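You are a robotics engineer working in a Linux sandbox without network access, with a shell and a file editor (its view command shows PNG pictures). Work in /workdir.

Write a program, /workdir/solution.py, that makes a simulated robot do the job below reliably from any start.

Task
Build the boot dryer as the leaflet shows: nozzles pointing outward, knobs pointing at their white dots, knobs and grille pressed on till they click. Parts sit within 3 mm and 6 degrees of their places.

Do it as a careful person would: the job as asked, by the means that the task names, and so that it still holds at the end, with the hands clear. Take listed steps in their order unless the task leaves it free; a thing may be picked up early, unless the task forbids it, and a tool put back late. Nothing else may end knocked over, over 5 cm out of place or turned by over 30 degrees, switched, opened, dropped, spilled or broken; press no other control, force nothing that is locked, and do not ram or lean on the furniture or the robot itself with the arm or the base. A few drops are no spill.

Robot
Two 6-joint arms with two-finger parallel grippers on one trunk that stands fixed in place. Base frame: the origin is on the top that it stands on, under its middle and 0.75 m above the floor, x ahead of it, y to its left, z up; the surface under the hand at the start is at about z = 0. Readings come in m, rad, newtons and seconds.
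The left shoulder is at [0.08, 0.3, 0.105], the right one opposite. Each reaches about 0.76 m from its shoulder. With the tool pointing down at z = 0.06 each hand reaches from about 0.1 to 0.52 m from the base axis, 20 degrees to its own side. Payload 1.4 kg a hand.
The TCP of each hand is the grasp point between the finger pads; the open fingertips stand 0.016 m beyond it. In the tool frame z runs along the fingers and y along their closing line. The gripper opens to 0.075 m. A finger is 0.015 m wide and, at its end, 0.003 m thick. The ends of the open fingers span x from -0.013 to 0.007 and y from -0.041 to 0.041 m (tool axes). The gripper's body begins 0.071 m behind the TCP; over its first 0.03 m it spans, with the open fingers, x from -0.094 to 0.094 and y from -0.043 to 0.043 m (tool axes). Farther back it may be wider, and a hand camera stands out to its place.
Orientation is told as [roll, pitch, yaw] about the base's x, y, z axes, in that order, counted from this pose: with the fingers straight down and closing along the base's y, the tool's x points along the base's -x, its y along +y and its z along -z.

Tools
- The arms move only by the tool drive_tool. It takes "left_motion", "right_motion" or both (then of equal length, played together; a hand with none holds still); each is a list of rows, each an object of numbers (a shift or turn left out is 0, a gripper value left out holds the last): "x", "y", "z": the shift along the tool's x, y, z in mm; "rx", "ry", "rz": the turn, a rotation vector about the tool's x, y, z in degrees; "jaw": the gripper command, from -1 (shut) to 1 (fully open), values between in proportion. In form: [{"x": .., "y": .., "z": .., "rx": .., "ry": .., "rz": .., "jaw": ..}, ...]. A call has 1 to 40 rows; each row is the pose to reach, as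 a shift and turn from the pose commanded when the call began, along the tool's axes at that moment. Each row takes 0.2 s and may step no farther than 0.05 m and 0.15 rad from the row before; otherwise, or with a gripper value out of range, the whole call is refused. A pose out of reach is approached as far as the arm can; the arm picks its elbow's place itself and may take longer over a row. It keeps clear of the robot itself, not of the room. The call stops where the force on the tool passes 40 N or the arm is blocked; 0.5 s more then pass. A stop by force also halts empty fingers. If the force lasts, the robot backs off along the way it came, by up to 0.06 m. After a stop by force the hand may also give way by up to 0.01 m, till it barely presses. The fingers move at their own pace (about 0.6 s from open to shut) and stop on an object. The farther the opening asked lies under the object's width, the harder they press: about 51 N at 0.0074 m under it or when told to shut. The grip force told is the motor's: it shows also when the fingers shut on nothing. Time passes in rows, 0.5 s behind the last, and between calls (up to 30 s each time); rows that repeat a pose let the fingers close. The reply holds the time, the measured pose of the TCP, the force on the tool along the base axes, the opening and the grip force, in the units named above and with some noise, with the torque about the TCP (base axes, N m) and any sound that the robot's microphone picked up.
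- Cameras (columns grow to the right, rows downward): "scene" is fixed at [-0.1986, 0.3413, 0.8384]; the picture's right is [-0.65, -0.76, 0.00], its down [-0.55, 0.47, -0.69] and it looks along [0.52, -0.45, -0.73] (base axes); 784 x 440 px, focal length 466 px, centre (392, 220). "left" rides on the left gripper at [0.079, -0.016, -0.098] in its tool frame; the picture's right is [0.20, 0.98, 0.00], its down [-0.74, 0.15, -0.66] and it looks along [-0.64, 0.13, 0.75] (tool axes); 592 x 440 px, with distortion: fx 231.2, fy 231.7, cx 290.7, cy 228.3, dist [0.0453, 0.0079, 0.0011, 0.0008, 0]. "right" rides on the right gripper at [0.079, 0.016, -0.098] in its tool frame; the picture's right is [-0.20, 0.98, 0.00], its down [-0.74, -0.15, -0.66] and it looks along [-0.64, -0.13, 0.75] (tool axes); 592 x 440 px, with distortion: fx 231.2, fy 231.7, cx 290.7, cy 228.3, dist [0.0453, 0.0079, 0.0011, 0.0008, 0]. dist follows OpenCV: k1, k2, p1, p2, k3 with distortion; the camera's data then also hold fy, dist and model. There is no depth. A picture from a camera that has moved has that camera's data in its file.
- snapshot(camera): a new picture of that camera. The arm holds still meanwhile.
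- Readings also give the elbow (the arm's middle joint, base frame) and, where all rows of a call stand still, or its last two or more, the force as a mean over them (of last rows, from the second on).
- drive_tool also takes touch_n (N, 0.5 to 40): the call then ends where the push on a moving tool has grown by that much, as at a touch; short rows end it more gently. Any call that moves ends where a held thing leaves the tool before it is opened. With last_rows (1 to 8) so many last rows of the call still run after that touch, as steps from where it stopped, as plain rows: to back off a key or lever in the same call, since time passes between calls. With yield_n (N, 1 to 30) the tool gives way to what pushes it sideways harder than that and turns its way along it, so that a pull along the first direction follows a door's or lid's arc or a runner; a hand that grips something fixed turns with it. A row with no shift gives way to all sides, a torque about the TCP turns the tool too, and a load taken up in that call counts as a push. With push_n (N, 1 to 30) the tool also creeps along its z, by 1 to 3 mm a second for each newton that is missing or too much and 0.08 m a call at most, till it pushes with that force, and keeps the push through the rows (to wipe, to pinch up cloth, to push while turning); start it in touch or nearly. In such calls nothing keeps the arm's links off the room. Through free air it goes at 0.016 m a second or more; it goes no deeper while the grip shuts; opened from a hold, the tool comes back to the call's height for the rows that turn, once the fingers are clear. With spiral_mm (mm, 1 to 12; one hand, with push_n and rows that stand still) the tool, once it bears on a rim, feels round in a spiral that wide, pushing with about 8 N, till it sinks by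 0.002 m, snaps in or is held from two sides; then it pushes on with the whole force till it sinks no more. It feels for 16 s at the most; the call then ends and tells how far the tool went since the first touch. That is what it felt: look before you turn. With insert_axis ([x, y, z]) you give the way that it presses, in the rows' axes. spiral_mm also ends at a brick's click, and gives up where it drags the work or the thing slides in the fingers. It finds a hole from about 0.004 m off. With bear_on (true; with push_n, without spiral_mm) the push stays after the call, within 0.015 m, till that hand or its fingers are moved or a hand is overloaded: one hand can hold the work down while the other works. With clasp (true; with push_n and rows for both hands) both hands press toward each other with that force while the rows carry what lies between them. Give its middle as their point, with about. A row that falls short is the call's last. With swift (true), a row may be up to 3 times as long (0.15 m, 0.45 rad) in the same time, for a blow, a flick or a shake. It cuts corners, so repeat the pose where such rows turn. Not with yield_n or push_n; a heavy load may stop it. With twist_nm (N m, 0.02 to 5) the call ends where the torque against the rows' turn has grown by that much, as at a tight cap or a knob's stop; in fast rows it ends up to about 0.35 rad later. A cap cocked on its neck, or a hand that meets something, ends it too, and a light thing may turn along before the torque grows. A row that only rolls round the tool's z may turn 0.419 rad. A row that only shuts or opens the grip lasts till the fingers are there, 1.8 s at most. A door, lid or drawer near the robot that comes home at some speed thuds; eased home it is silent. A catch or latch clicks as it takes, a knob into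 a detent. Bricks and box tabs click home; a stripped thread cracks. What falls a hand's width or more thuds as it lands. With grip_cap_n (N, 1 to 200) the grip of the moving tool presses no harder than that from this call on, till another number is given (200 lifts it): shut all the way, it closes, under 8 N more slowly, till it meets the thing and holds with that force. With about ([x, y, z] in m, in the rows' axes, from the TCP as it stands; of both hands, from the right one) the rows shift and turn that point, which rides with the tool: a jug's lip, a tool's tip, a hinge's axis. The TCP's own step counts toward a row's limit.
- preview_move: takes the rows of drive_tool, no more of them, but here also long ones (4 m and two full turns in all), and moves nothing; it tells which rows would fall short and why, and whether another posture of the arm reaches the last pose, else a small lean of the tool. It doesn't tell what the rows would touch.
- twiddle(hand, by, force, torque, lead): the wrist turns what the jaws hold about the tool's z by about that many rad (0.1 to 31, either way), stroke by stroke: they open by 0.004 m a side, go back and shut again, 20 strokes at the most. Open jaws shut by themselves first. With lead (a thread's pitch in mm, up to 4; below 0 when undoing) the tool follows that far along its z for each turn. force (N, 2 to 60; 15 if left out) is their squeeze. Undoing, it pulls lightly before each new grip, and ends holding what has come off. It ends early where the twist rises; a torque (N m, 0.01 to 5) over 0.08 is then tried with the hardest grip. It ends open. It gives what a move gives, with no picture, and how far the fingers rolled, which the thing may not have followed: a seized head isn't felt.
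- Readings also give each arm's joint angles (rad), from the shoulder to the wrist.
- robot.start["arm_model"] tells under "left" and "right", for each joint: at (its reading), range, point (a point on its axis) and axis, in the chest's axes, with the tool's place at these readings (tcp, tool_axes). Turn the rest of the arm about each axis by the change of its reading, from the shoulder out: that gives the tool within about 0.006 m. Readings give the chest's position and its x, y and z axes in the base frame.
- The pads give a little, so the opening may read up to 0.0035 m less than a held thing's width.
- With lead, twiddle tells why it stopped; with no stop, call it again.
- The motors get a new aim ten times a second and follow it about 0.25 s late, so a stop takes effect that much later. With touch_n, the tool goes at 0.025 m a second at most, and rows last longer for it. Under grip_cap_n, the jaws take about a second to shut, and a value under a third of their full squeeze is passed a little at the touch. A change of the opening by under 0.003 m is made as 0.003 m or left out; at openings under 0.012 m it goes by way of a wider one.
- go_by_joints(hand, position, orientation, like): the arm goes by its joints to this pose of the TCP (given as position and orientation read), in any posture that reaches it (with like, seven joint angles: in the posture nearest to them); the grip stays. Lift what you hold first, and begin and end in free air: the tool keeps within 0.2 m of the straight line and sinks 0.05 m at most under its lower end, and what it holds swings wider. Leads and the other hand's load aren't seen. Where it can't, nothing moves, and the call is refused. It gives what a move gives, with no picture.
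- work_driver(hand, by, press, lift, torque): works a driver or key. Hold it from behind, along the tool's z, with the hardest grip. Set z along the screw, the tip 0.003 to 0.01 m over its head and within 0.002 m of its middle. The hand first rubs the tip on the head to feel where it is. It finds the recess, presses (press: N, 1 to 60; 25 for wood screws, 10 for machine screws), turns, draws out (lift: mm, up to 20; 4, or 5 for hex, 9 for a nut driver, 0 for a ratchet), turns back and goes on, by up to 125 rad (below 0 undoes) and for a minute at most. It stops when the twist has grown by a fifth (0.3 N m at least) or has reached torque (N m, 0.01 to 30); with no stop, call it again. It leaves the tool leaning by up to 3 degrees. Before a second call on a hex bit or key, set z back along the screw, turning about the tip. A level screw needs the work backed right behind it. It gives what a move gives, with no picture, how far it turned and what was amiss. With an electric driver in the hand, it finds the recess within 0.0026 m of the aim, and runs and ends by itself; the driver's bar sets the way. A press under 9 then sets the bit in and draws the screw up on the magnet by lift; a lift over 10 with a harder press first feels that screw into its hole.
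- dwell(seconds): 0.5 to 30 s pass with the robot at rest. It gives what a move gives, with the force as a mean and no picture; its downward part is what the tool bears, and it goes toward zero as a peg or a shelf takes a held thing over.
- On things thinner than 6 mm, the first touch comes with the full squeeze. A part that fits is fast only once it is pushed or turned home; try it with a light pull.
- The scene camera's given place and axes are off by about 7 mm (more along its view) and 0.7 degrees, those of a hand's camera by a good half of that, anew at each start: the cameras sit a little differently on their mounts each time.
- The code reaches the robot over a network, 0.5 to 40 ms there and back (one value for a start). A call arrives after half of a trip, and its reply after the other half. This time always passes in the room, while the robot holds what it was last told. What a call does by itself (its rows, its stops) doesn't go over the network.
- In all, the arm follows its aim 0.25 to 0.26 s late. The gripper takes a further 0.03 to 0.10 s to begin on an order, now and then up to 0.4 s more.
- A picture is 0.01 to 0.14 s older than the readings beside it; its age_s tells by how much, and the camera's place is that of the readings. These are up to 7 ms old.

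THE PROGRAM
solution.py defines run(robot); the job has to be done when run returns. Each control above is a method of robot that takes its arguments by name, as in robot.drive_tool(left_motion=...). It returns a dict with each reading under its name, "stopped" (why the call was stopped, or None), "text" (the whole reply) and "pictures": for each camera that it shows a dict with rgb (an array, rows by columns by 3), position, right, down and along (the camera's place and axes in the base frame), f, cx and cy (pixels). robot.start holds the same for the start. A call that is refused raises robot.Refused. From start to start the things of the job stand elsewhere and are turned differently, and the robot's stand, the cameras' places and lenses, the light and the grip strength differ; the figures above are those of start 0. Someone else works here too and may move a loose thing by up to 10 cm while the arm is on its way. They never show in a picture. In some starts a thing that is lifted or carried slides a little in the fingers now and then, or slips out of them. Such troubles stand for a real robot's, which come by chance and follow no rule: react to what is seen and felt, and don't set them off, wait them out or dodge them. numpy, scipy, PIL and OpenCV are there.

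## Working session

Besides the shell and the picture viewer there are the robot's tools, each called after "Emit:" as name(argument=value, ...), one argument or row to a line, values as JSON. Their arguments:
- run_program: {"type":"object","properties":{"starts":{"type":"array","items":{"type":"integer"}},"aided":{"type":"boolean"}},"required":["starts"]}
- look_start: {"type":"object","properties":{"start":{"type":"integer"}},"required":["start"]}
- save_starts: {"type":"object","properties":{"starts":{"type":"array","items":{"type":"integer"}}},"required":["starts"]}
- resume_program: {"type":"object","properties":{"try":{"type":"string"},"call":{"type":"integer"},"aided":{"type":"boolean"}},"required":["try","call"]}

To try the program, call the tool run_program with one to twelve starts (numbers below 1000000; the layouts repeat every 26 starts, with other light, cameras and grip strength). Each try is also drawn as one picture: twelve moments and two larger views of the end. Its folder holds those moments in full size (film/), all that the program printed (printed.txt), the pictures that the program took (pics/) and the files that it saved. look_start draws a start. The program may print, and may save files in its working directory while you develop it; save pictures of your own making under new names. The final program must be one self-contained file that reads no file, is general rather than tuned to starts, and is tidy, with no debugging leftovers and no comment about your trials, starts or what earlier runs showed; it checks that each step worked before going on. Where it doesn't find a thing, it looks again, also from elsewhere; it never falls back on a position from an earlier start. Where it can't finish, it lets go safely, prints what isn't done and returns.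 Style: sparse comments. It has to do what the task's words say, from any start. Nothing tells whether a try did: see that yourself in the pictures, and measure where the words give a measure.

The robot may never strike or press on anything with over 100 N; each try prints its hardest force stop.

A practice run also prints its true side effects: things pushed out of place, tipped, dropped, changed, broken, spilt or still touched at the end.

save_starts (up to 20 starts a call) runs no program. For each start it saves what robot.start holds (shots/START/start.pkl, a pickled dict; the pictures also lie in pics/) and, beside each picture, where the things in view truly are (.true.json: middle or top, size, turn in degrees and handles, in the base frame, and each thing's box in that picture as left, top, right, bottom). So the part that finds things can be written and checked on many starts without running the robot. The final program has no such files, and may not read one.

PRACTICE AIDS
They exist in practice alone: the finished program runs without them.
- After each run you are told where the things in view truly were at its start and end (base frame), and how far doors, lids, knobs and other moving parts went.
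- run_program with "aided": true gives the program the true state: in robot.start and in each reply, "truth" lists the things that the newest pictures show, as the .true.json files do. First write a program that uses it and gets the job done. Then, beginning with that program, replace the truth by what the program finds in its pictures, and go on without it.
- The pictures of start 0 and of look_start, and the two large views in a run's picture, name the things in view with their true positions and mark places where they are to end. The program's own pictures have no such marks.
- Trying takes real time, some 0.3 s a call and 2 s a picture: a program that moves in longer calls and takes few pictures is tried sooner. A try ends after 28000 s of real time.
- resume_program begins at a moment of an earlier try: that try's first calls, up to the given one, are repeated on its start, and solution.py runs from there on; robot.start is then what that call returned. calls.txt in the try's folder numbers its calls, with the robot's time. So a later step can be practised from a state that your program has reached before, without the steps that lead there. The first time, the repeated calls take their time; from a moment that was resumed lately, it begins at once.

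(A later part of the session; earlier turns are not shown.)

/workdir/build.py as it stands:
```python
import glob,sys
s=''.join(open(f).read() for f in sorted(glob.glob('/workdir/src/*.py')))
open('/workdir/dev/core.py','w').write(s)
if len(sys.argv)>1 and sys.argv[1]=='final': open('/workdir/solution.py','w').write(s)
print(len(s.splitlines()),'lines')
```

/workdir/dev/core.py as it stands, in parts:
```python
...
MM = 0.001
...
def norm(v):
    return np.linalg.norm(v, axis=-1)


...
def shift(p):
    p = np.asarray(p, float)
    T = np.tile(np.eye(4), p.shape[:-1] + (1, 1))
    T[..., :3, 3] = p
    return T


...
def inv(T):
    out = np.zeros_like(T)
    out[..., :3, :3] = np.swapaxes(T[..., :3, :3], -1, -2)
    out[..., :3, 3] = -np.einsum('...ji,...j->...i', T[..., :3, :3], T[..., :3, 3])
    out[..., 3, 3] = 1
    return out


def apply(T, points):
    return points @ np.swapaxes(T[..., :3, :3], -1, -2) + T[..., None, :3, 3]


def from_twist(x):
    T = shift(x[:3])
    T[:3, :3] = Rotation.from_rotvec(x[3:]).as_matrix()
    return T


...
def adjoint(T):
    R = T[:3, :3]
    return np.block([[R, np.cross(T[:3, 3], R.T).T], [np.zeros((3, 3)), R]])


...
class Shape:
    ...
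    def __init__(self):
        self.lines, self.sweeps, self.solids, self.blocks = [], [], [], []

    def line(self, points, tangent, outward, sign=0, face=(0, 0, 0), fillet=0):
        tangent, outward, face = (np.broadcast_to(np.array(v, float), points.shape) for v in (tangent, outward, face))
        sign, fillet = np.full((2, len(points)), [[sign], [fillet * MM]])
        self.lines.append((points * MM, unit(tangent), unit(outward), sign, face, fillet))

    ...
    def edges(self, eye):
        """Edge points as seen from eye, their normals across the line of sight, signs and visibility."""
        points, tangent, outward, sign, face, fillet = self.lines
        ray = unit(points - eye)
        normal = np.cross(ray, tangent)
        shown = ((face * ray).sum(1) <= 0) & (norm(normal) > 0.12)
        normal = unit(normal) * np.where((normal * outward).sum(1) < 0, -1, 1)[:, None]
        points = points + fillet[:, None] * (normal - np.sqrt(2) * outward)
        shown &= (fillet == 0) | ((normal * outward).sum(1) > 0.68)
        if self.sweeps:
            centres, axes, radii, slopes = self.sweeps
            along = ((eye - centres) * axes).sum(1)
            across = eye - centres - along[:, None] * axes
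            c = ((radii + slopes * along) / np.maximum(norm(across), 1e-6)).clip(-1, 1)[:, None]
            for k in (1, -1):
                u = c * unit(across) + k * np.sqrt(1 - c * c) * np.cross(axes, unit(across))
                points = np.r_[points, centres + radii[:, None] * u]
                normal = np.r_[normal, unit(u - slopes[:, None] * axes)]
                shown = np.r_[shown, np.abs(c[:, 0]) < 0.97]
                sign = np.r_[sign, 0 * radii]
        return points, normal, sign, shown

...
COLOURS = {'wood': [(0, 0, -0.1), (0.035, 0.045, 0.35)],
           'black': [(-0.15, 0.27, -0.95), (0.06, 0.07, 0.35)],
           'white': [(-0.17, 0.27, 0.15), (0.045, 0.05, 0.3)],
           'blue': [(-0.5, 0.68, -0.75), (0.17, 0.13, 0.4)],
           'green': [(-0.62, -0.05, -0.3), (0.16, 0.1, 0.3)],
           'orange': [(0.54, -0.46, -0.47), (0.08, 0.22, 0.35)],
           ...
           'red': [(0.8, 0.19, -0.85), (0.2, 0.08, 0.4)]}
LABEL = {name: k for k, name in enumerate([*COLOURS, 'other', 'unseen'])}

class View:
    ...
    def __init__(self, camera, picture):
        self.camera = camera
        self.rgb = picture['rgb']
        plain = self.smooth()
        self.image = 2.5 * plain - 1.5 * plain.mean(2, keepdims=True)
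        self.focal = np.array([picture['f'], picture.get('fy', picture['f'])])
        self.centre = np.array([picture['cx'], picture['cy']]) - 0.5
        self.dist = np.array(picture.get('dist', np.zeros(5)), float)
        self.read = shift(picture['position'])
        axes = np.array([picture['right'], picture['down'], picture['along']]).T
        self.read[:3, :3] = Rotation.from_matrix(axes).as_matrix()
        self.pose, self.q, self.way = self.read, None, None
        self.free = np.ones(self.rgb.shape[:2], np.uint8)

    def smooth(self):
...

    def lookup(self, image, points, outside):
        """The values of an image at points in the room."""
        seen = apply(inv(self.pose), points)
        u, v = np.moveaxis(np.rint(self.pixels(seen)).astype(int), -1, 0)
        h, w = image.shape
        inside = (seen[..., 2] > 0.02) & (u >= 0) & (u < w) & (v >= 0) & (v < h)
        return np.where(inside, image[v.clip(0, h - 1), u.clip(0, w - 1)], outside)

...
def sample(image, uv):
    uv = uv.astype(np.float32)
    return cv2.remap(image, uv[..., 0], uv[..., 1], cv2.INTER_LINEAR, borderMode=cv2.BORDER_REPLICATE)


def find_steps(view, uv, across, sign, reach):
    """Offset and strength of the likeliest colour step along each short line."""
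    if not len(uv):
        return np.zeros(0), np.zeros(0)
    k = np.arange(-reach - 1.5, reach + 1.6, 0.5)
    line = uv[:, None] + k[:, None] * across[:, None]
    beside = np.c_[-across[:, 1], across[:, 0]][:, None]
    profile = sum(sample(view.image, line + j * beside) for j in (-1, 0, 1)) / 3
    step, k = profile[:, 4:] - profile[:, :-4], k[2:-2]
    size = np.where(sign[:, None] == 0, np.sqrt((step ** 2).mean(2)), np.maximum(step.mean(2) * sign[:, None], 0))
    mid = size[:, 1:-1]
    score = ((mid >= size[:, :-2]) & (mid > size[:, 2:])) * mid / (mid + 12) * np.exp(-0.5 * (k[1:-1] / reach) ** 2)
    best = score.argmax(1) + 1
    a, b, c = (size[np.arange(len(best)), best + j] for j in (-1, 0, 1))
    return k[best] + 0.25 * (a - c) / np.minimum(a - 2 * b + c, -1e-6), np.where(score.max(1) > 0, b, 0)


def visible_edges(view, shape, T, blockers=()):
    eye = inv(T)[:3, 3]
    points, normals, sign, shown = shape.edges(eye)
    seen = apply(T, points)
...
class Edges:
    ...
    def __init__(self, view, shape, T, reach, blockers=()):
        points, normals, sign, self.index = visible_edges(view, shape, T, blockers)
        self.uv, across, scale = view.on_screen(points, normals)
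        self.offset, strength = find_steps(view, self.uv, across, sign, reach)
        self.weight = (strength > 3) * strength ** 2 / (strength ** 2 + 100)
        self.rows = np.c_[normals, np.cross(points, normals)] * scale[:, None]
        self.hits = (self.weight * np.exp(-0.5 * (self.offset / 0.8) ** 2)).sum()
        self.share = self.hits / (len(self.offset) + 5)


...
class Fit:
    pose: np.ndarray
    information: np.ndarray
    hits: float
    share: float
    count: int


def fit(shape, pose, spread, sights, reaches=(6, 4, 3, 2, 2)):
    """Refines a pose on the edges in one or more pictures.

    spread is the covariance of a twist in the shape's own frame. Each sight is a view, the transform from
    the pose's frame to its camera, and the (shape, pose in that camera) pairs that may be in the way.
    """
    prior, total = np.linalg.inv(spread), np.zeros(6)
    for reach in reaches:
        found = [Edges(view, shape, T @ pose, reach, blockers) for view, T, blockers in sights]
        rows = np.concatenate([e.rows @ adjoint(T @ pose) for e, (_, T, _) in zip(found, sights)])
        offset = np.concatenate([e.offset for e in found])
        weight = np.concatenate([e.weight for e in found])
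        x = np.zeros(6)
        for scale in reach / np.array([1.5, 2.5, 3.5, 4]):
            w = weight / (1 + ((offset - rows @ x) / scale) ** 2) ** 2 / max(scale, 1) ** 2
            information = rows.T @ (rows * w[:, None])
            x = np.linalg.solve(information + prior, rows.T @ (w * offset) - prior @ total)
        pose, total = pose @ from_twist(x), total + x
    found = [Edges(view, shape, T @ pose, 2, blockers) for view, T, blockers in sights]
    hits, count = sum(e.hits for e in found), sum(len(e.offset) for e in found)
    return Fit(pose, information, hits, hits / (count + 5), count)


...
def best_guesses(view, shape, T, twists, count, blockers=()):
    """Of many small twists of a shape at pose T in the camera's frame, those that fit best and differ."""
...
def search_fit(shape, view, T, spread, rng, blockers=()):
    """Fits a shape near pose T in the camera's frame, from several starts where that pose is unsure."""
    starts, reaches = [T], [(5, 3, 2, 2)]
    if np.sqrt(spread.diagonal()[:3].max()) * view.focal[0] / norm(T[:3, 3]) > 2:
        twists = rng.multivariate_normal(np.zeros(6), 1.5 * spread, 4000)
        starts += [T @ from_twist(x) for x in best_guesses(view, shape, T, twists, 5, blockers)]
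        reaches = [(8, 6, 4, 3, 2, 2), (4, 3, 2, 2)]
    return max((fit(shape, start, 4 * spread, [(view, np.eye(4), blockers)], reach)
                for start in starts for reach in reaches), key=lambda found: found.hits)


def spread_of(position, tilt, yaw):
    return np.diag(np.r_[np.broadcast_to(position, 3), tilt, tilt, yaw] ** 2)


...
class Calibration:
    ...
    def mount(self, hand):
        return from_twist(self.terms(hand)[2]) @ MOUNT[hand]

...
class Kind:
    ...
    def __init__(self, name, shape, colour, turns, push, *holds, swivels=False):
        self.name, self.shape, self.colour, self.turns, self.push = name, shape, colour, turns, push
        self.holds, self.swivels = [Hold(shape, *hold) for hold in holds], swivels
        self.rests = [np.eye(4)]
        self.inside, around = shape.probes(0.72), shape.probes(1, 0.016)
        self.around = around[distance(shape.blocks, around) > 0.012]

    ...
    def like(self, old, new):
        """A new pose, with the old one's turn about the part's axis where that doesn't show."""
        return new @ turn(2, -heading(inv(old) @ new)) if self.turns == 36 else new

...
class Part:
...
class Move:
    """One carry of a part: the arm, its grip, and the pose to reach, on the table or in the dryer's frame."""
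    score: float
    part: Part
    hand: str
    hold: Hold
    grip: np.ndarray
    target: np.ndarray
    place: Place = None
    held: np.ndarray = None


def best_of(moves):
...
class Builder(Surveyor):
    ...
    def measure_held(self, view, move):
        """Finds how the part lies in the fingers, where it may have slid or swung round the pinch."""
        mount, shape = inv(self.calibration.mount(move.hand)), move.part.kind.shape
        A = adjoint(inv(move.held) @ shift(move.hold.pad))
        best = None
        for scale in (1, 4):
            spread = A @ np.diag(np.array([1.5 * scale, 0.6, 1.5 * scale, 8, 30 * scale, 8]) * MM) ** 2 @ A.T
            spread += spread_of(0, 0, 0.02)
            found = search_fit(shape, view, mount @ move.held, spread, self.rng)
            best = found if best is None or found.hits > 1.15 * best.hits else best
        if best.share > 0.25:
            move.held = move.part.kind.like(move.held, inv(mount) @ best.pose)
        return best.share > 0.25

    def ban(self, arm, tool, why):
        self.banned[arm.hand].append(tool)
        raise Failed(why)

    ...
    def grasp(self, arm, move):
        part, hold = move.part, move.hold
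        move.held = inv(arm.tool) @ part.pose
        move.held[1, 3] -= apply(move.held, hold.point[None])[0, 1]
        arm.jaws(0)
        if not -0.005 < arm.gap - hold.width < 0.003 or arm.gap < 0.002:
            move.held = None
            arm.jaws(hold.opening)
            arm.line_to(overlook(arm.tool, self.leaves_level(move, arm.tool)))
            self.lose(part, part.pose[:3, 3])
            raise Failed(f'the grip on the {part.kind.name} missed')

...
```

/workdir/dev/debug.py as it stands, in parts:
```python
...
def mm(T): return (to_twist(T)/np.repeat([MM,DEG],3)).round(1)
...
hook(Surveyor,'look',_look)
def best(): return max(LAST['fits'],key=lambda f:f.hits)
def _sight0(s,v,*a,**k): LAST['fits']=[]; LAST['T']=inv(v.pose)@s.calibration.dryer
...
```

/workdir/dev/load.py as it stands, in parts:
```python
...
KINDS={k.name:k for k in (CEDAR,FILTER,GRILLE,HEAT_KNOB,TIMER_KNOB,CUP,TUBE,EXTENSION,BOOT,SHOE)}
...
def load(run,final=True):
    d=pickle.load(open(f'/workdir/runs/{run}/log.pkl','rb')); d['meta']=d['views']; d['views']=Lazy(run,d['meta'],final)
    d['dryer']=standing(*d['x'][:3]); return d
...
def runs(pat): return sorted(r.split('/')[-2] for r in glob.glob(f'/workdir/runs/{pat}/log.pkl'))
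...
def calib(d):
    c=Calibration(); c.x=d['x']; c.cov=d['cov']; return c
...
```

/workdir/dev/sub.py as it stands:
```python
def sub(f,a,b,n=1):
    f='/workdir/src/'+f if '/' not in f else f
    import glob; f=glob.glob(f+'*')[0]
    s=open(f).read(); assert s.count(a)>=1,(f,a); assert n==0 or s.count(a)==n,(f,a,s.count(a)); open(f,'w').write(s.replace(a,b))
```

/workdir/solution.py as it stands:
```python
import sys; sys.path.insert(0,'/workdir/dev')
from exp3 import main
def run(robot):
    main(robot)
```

```bash
cd /workdir/dev; python3 - <<'EOF'
from load import *
np.set_printoptions(precision=2)
G=pickle.load(open('/tmp/gate.pkl','rb')); import collections
by=collections.defaultdict(list)
for L in G.values():
    for x in L: by[x[0],x[7]].append(np.r_[x[5],x[6]])
for k,v in sorted(by.items()):
    v=np.array(v)
    if len(v)>20: print(k,len(v),'pct1',np.percentile(v,1,0),'med',np.median(v,0),'pct99',np.percentile(v,99,0))
EOF
python3 - <<'EOF'
from sub import sub
sub('10',"(normal * outward).sum(1) > 0.68)","(normal * outward).sum(1) > np.sqrt(0.5))")
sub('10',"""        self.lines, self.sweeps, self.solids, self.blocks = [], [], [], []
""","""        self.lines, self.sweeps, self.solids, self.blocks = [], [], [], []
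        self.colour = None
""")
sub('60',"""        self.holds, self.swivels = [""","""        shape.colour = colour
        self.holds, self.swivels = [""")
sub('20',"""LABEL = {name""","""GREYS, WARM = ('black', 'white', 'green'), ('orange', 'brown', 'red')
LABEL = {name""")
sub('20',"""    def lookup(self""","""    def may_be(self, colour):
        \"\"\"For each pixel, whether a thing of this colour could look like that.\"\"\"
        if colour not in self.masks:
            family = GREYS if colour in GREYS else WARM if colour in WARM else (colour,)
            unlike = np.isin(self.labels, [LABEL[other] for other in COLOURS if other not in family])
            self.masks[colour] = (~unlike).astype(np.uint8) * 255
        return self.masks[colour]

    def lookup(self""")
sub('20',"        self.free = np.ones(self.rgb.shape[:2], np.uint8)\n","        self.free, self.masks = np.ones(self.rgb.shape[:2], np.uint8), {}\n")
sub('20','''def find_steps(view, uv, across, sign, reach):
    """Offset and strength of the likeliest colour step along each short line."""''','''def find_steps(view, uv, across, sign, reach, colour):
    """Offset and weight of the likeliest step along each short line; outlines have the colour on their inside."""''')
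sub('20','''    mid = size[:, 1:-1]
    score = ((mid >= size[:, :-2]) & (mid > size[:, 2:])) * mid / (mid + 12) * np.exp(-0.5 * (k[1:-1] / reach) ** 2)
    best = score.argmax(1) + 1
    a, b, c = (size[np.arange(len(best)), best + j] for j in (-1, 0, 1))
    return k[best] + 0.25 * (a - c) / np.minimum(a - 2 * b + c, -1e-6), np.where(score.max(1) > 0, b, 0)
''','''    mid = size[:, 1:-1]
    peak = 1.0 * ((mid >= size[:, :-2]) & (mid > size[:, 2:]))
    if colour:
        inside = sample(view.may_be(colour), line[:, 3:-3] - 2.2 * across[:, None]) / 255
        peak *= np.where(sign[:, None] == 0, 0.2 + 0.8 * inside, 1)
    each, best = np.arange(len(uv)), (peak * mid / (mid + 12) * np.exp(-0.5 * (k[1:-1] / reach) ** 2)).argmax(1)
    a, b, c = (size[each, best + j] for j in range(3))
    offset = k[best + 1] + 0.25 * (a - c) / np.minimum(a - 2 * b + c, -1e-6)
    return offset, peak[each, best] * (b > 3) * b ** 2 / (b ** 2 + 100)
''')
sub('20','''        self.offset, strength = find_steps(view, self.uv, across, sign, reach)
        self.weight = (strength > 3) * strength ** 2 / (strength ** 2 + 100)
''','''        self.offset, self.weight = find_steps(view, self.uv, across, sign, reach, shape.colour)
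''')
sub('20','''    share: float
    count: int
''','''    count: int

    @property
    def share(self):
        return self.hits / (self.count + 5)

    @property
    def score(self):
        return self.hits - 0.35 * self.count
''')
sub('20',"    return Fit(pose, information, hits, hits / (count + 5), count)","    return Fit(pose, information, hits, count)")
sub('20',"        self.share = self.hits / (len(self.offset) + 5)\n","")
sub('20',"key=lambda found: found.hits)","key=lambda found: found.score)")
EOF
python3 ../build.py; grep -n "\.hits\|\.share" ../src/*.py
```

```text
('016_start1', 'left') 46 pct1 [ 0.18 -0.34  4.73  0.05] med [ 0.19 -0.32  5.02  0.33] pct99 [ 0.21 -0.28  5.18  0.6 ]
('016_start1', 'right') 49 pct1 [ 0.19 -0.35  4.67  0.14] med [ 0.22 -0.34  4.82  0.36] pct99 [ 0.23 -0.28  5.08  0.63]
('016_start18', 'left') 146 pct1 [ 0.14 -0.31  4.61  0.07] med [ 0.16 -0.3   4.98  0.42] pct99 [ 0.18 -0.27  5.13  0.6 ]
('016_start18', 'right') 94 pct1 [ 0.17 -0.32  4.6   0.05] med [ 0.2  -0.3   4.77  0.36] pct99 [ 0.21 -0.28  5.08  0.64]
('016_start3', 'right') 24 pct1 [ 0.2  -0.31  4.36  0.07] med [ 0.22 -0.3   4.55  0.19] pct99 [ 0.23 -0.28  4.72  0.34]
('016_start5', 'left') 82 pct1 [ 0.18 -0.36  4.54  0.07] med [ 0.2  -0.34  4.94  0.27] pct99 [ 0.22 -0.29  5.18  0.55]
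('016_start5', 'right') 94 pct1 [ 0.2  -0.37  4.12  0.04] med [ 0.24 -0.36  4.74  0.28] pct99 [ 0.24 -0.28  5.    0.52]
('019_start1', 'right') 24 pct1 [ 0.19 -0.33  4.49  0.07] med [ 0.21 -0.3   4.69  0.09] pct99 [ 0.22 -0.29  4.98  0.38]
2150 lines
../src/20_vision.py:146:        self.hits = (self.weight * np.exp(-0.5 * (self.offset / 0.8) ** 2)).sum()
../src/20_vision.py:158:        return self.hits / (self.count + 5)
../src/20_vision.py:162:        return self.hits - 0.35 * self.count
../src/20_vision.py:184:    hits, count = sum(e.hits for e in found), sum(len(e.offset) for e in found)
../src/70_finding.py:119:    fits = max(trials, key=lambda fits: sum(found.hits for found in fits))
../src/70_finding.py:121:                       [found.hits * found.share ** 2 + 1e-6 for found in fits])
../src/70_finding.py:122:    return fits[0].pose @ from_twist(twist), np.mean(sorted(found.share for found in fits)[-2:])
../src/80_survey.py:79:        best = max((search_fit(DRYER, view, *guess, self.rng, blockers) for guess in guesses), key=lambda f: f.hits)
../src/80_survey.py:80:        if best.share < 0.38 or best.count < 100:
../src/80_survey.py:151:        if found.share > 0.15:
../src/90_builder.py:25:            found = other if other.hits > 1.08 * found.hits else found
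../src/90_builder.py:27:        return pose if found.share > 0.3 and found.count > 12 and self.wood_share(view, part, pose) < 0.4 else None
../src/90_builder.py:56:            best = found if best is None or found.hits > 1.15 * best.hits else best
../src/90_builder.py:57:        if best.share > 0.25:
../src/90_builder.py:59:        return best.share > 0.25
```

```bash
cd /workdir/dev; python3 - <<'EOF'
from sub import sub
sub('20','''    count: int

''','''    count: int
    surprise: float

''')
sub('20',"return self.hits - 0.35 * self.count","return self.hits - 0.35 * self.count - self.surprise")
sub('20','''def fit(shape, pose, spread, sights, reaches=(6, 4, 3, 2, 2)):
    """Refines a pose on the edges in one or more pictures.
''','''def fit(shape, pose, spread, sights, reaches=(6, 4, 3, 2, 2), start=np.zeros(6)):
    """Refines a pose on the edges in one or more pictures, beginning a twist away from it.
''')
sub('20',"    prior, total = np.linalg.inv(spread), np.zeros(6)\n","    prior, total, pose = np.linalg.inv(spread), start, pose @ from_twist(start)\n")
sub('20',"return Fit(pose, information, hits, count)","return Fit(pose, information, hits, count, total @ prior @ total)")
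sub('20',"    starts, reaches = [T], [(5, 3, 2, 2)]","    starts, reaches = [np.zeros(6)], [(5, 3, 2, 2)]")
sub('20',"starts += [T @ from_twist(x) for x in best_guesses(view, shape, T, twists, 5, blockers)]","starts += list(best_guesses(view, shape, T, twists, 5, blockers))")
sub('20',"fit(shape, start, 4 * spread, [(view, np.eye(4), blockers)], reach)","fit(shape, T, 4 * spread, [(view, np.eye(4), blockers)], reach, start)")
sub('70',"sum(found.hits for found in fits)","sum(found.score for found in fits)")
sub('80',"key=lambda f: f.hits","key=lambda f: f.score")
sub('90',"found = other if other.hits > 1.08 * found.hits else found","found = other if other.score > found.score + 0.05 * found.count else found")
f='/workdir/src/90_builder.py'; s=open(f).read()
i=s.index("        mount, shape = inv(self.calibration.mount(move.hand))"); j=s.index("    def ban(")
s=s[:i]+'''        mount, kind = self.calibration.mount(move.hand), move.part.kind
        A = adjoint(inv(move.gripped) @ shift(move.hold.pad))
        near, far = (search_fit(kind.shape, view, inv(mount) @ move.gripped,
                                A @ np.diag(np.square(play)) @ A.T * MM ** 2 + spread_of(0, 0, 0.02), self.rng)
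                     for play in ([1.2, 0.6, 1.2, 8, 20, 8], [6, 0.6, 6, 10, 120, 10]))
        best = far if far.score > near.score + 0.08 * near.count else near
        if best.share > 0.3:
            move.held = kind.like(move.held, mount @ best.pose)
            move.gripped = move.held if best is far else move.gripped
        return best.share > 0.3

'''+s[j:]
s=s.replace('''        move.held[1, 3] -= apply(move.held, hold.point[None])[0, 1]
''','''        move.held[1, 3] -= apply(move.held, hold.point[None])[0, 1]
        move.gripped = move.held
''')
open(f,'w').write(s)
sub('65',"    held: np.ndarray = None\n","    held: np.ndarray = None\n    gripped: np.ndarray = None\n")
sub('/workdir/dev/debug.py',"key=lambda f:f.hits","key=lambda f:f.score")
EOF
python3 ../build.py; cat > t35.py <<'EOF'
from load import *
import core
def carries(run):
    """yields kind, hold, hand, gripped (from the approach), [view numbers held]"""
    d=load(run,False); meta=d['meta']; cal=calib(d)
    for m in d['moves']:
        if m['who']!='grasp' or m['gap']>0.07: continue
        before=[n for n,e in enumerate(meta) if e['t']<m['t'] and any(x[2]=='approach' for x in e['notes'])]
        if not before: continue
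        n=before[-1]; name,T,_,sh=[x for x in meta[n]['notes'] if x[2]=='approach'][0]; ns=[]
        for k in range(n+1,len(meta)):
            if not any(x[2]=='held' for x in meta[k]['notes']): break
            ns.append(k)
        if not ns or sh<0.3: continue
        held=inv(m['tool'])@meta[n]['pose']@T; kind=KINDS[name]
        hold=min(kind.holds,key=lambda h:abs(h.width-m['gap']-0.001)+0.1*norm(apply(held,h.point[None])[0]-h.pad))
        held[1,3]-=apply(held,hold.point[None])[0,1]
        yield d,kind,hold,m['hand'],held,ns
if __name__=='__main__':
  rng=np.random.default_rng(0)
  for run in runs(sys.argv[1]):
    for d,kind,hold,hand,held,ns in carries(run):
        if len(sys.argv)>2 and kind.name.split()[0] not in sys.argv[2:]: continue
        mv=Move(0,Part(kind,np.eye(4)),hand,hold,None,None,None,held,held); out=f'{run[:3]}/{run[9:]} {kind.name[:6]} w{hold.width*1000:.0f} #{ns[0]}'
        for n in ns[:4]:
            v=d['views'][n]; s=SimpleNamespace(rng=rng,calibration=SimpleNamespace(mount=lambda h:v.mount)); g=mv.gripped
            ok=Builder.measure_held(s,v,mv); out+=' '+('' if ok else 'NO')+('' if g is mv.gripped else 'SLID')+'['+' '.join(f'{x:.1f}' for x in mm(inv(held)@mv.held))+']'
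        print(out,flush=True)
EOF
python3 t35.py '01[69]*' cedar filter
```

```text
2152 lines
016/1 cedar  w40 #30 [-0.4 1.4 0.3 0.7 0.2 0.4] [-0.6 1.4 -0.1 0.4 0.0 0.5]
016/1 filter w6 #35 [1.6 -0.0 -0.3 0.0 0.6 -0.2] [1.1 -0.1 0.1 -0.1 0.9 0.3]
016/18 cedar  w40 #38 [-0.0 -0.6 0.5 0.0 -0.3 0.4] [-0.1 -0.7 0.5 -0.2 -0.1 0.6]
016/18 filter w6 #43 [0.1 -0.2 0.0 0.1 -0.4 -0.6] [-0.2 -0.3 -0.2 0.0 -0.1 -1.0]
016/18 filter w6 #48 [-0.5 -0.3 -0.2 -0.1 0.2 -0.7] [-0.3 -0.3 -0.0 -0.2 0.0 -0.4]
016/18 filter w6 #53 [0.1 -0.2 -0.4 0.0 -0.0 -0.5] [0.5 -0.2 -0.1 0.0 -0.3 0.1] [0.6 -0.2 0.2 0.1 -0.3 -0.0] [0.6 -0.2 0.3 0.1 -0.2 -0.0]
016/18 filter w6 #62 [0.2 -0.3 -0.5 0.3 -0.5 -0.4] [0.3 -0.3 -0.5 0.2 -0.6 -0.4]
016/3 cedar  w14 #32 [3.1 -0.2 0.1 -0.2 -0.2 0.4] [0.9 0.1 0.6 -0.3 -0.1 -0.4] [1.7 0.6 1.2 -0.0 -0.2 -0.1] [1.8 0.7 1.2 -0.0 -0.1 -0.0]
016/3 cedar  w40 #46 [0.5 -0.5 2.0 -0.3 -0.2 -0.8] [0.5 -0.3 2.1 -0.2 -0.1 -0.7]
016/3 cedar  w40 #51 [0.7 0.9 1.3 0.2 -0.4 0.7] [0.4 0.9 1.3 0.1 -0.0 -1.0]
016/3 cedar  w40 #56 [0.8 -4.0 1.0 -1.4 -0.2 -0.0] [0.8 -3.9 1.0 -1.4 -0.3 -0.5] [0.9 -3.5 1.2 -1.3 -0.2 -0.5] [0.8 -3.4 1.3 -1.3 -0.2 -0.4]
016/5 cedar  w14 #33 [0.3 0.9 0.2 0.3 -0.2 1.0] [-0.5 1.0 0.9 0.3 -0.6 0.8]
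016/5 cedar  w14 #38 [0.6 0.1 0.5 -0.3 0.0 0.9] [-0.1 0.5 1.2 -0.2 -0.4 0.8] [-0.2 0.7 1.0 -0.0 -0.1 0.7] [-0.0 0.8 0.6 0.0 -0.0 0.7]
016/5 cedar  w14 #47 [-2.4 -0.2 0.9 -0.0 -0.2 0.0] [-2.3 -0.1 0.9 -0.0 -0.2 -0.2] [-2.3 -0.1 1.1 -0.1 0.0 -0.1] [-2.3 0.0 1.0 0.1 -0.1 -0.2]
016/5 cedar  w40 #56 [1.1 -2.1 -1.4 -0.6 -0.1 0.2] [0.8 -3.2 -0.9 -0.5 -0.1 -0.8]
016/5 cedar  w40 #61 [0.9 1.1 0.9 0.5 -0.2 -1.0] [0.9 1.0 0.8 0.4 -0.2 -1.1]
016/5 cedar  w40 #69 [0.7 -0.7 0.6 -0.1 -0.0 -0.5] [0.9 -0.5 0.6 -0.0 -0.3 1.3]
016/5 cedar  w40 #74 [0.9 2.1 1.3 0.5 -0.1 -1.2] [0.8 2.0 1.2 0.5 -0.1 -1.2]
016/5 cedar  w40 #79 [0.9 -0.9 -3.2 0.1 -0.2 -1.4] [0.8 -1.0 -3.3 0.2 -0.1 -1.5]
016/5 cedar  w40 #84 SLID[1.0 -2.3 -1.3 3.1 -0.3 -1.4] [0.8 -2.8 -1.6 3.5 -0.1 -2.1]
016/5 cedar  w40 #89 SLID[0.3 -4.0 -0.3 3.5 -0.1 1.5] [0.5 -2.7 0.1 3.8 0.0 2.0]
016/5 cedar  w14 #94 [0.4 0.8 1.3 0.2 -0.5 0.3] [-0.2 1.0 1.6 0.3 -0.6 0.3] [0.2 0.8 1.4 0.1 -0.7 0.6] [0.1 0.9 1.3 0.3 -0.5 0.7]
016/5 cedar  w40 #103 [0.1 2.0 1.8 0.2 -0.1 0.8] [0.1 1.8 1.7 0.2 -0.2 0.5] [0.3 1.7 1.6 0.2 -0.2 0.4]
016/5 filter w6 #109 [-1.8 -0.0 -1.3 0.0 0.1 -0.2] [-1.6 0.1 -1.1 0.2 -0.0 0.2]
019/1 cedar  w14 #29 [-1.2 -0.2 -0.1 -0.5 0.6 0.1] [-0.4 -0.0 0.2 -0.2 -0.3 0.7] [-0.8 0.0 0.1 -0.1 -0.3 0.8] [-1.0 0.2 0.5 -0.2 -0.1 0.7]
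019/1 cedar  w40 #55 [0.1 2.3 0.3 0.6 0.3 -2.4] [0.4 2.6 0.7 1.8 -0.1 -0.4] [0.2 2.5 0.8 1.9 -0.2 -0.2] [0.2 2.4 1.0 1.8 -0.2 0.1]
019/3 cedar  w40 #29 [0.6 0.5 0.5 0.8 -0.0 -2.3] [0.5 0.4 0.7 1.2 -0.1 -2.1] [0.1 0.5 1.4 1.4 -0.1 -1.4] SLID[-0.1 2.5 2.1 5.7 -0.1 -1.0]
019/5 cedar  w14 #33 SLID[5.6 -0.4 -2.8 -0.9 2.0 0.7] [4.0 0.0 -3.2 -0.6 2.1 0.6]
```

```bash
cd /workdir; ls; wc -l src/*.py
```

```text
build.py
d1
dev
pics
runs
shots
solution.py
src
start0
v
   172 src/00_head.py
   284 src/10_shapes.py
   238 src/20_vision.py
   118 src/30_calibration.py
   147 src/40_arm.py
   124 src/50_space.py
   116 src/60_parts.py
   264 src/65_scene.py
   128 src/70_finding.py
   243 src/80_survey.py
   318 src/90_builder.py
  2152 total
```

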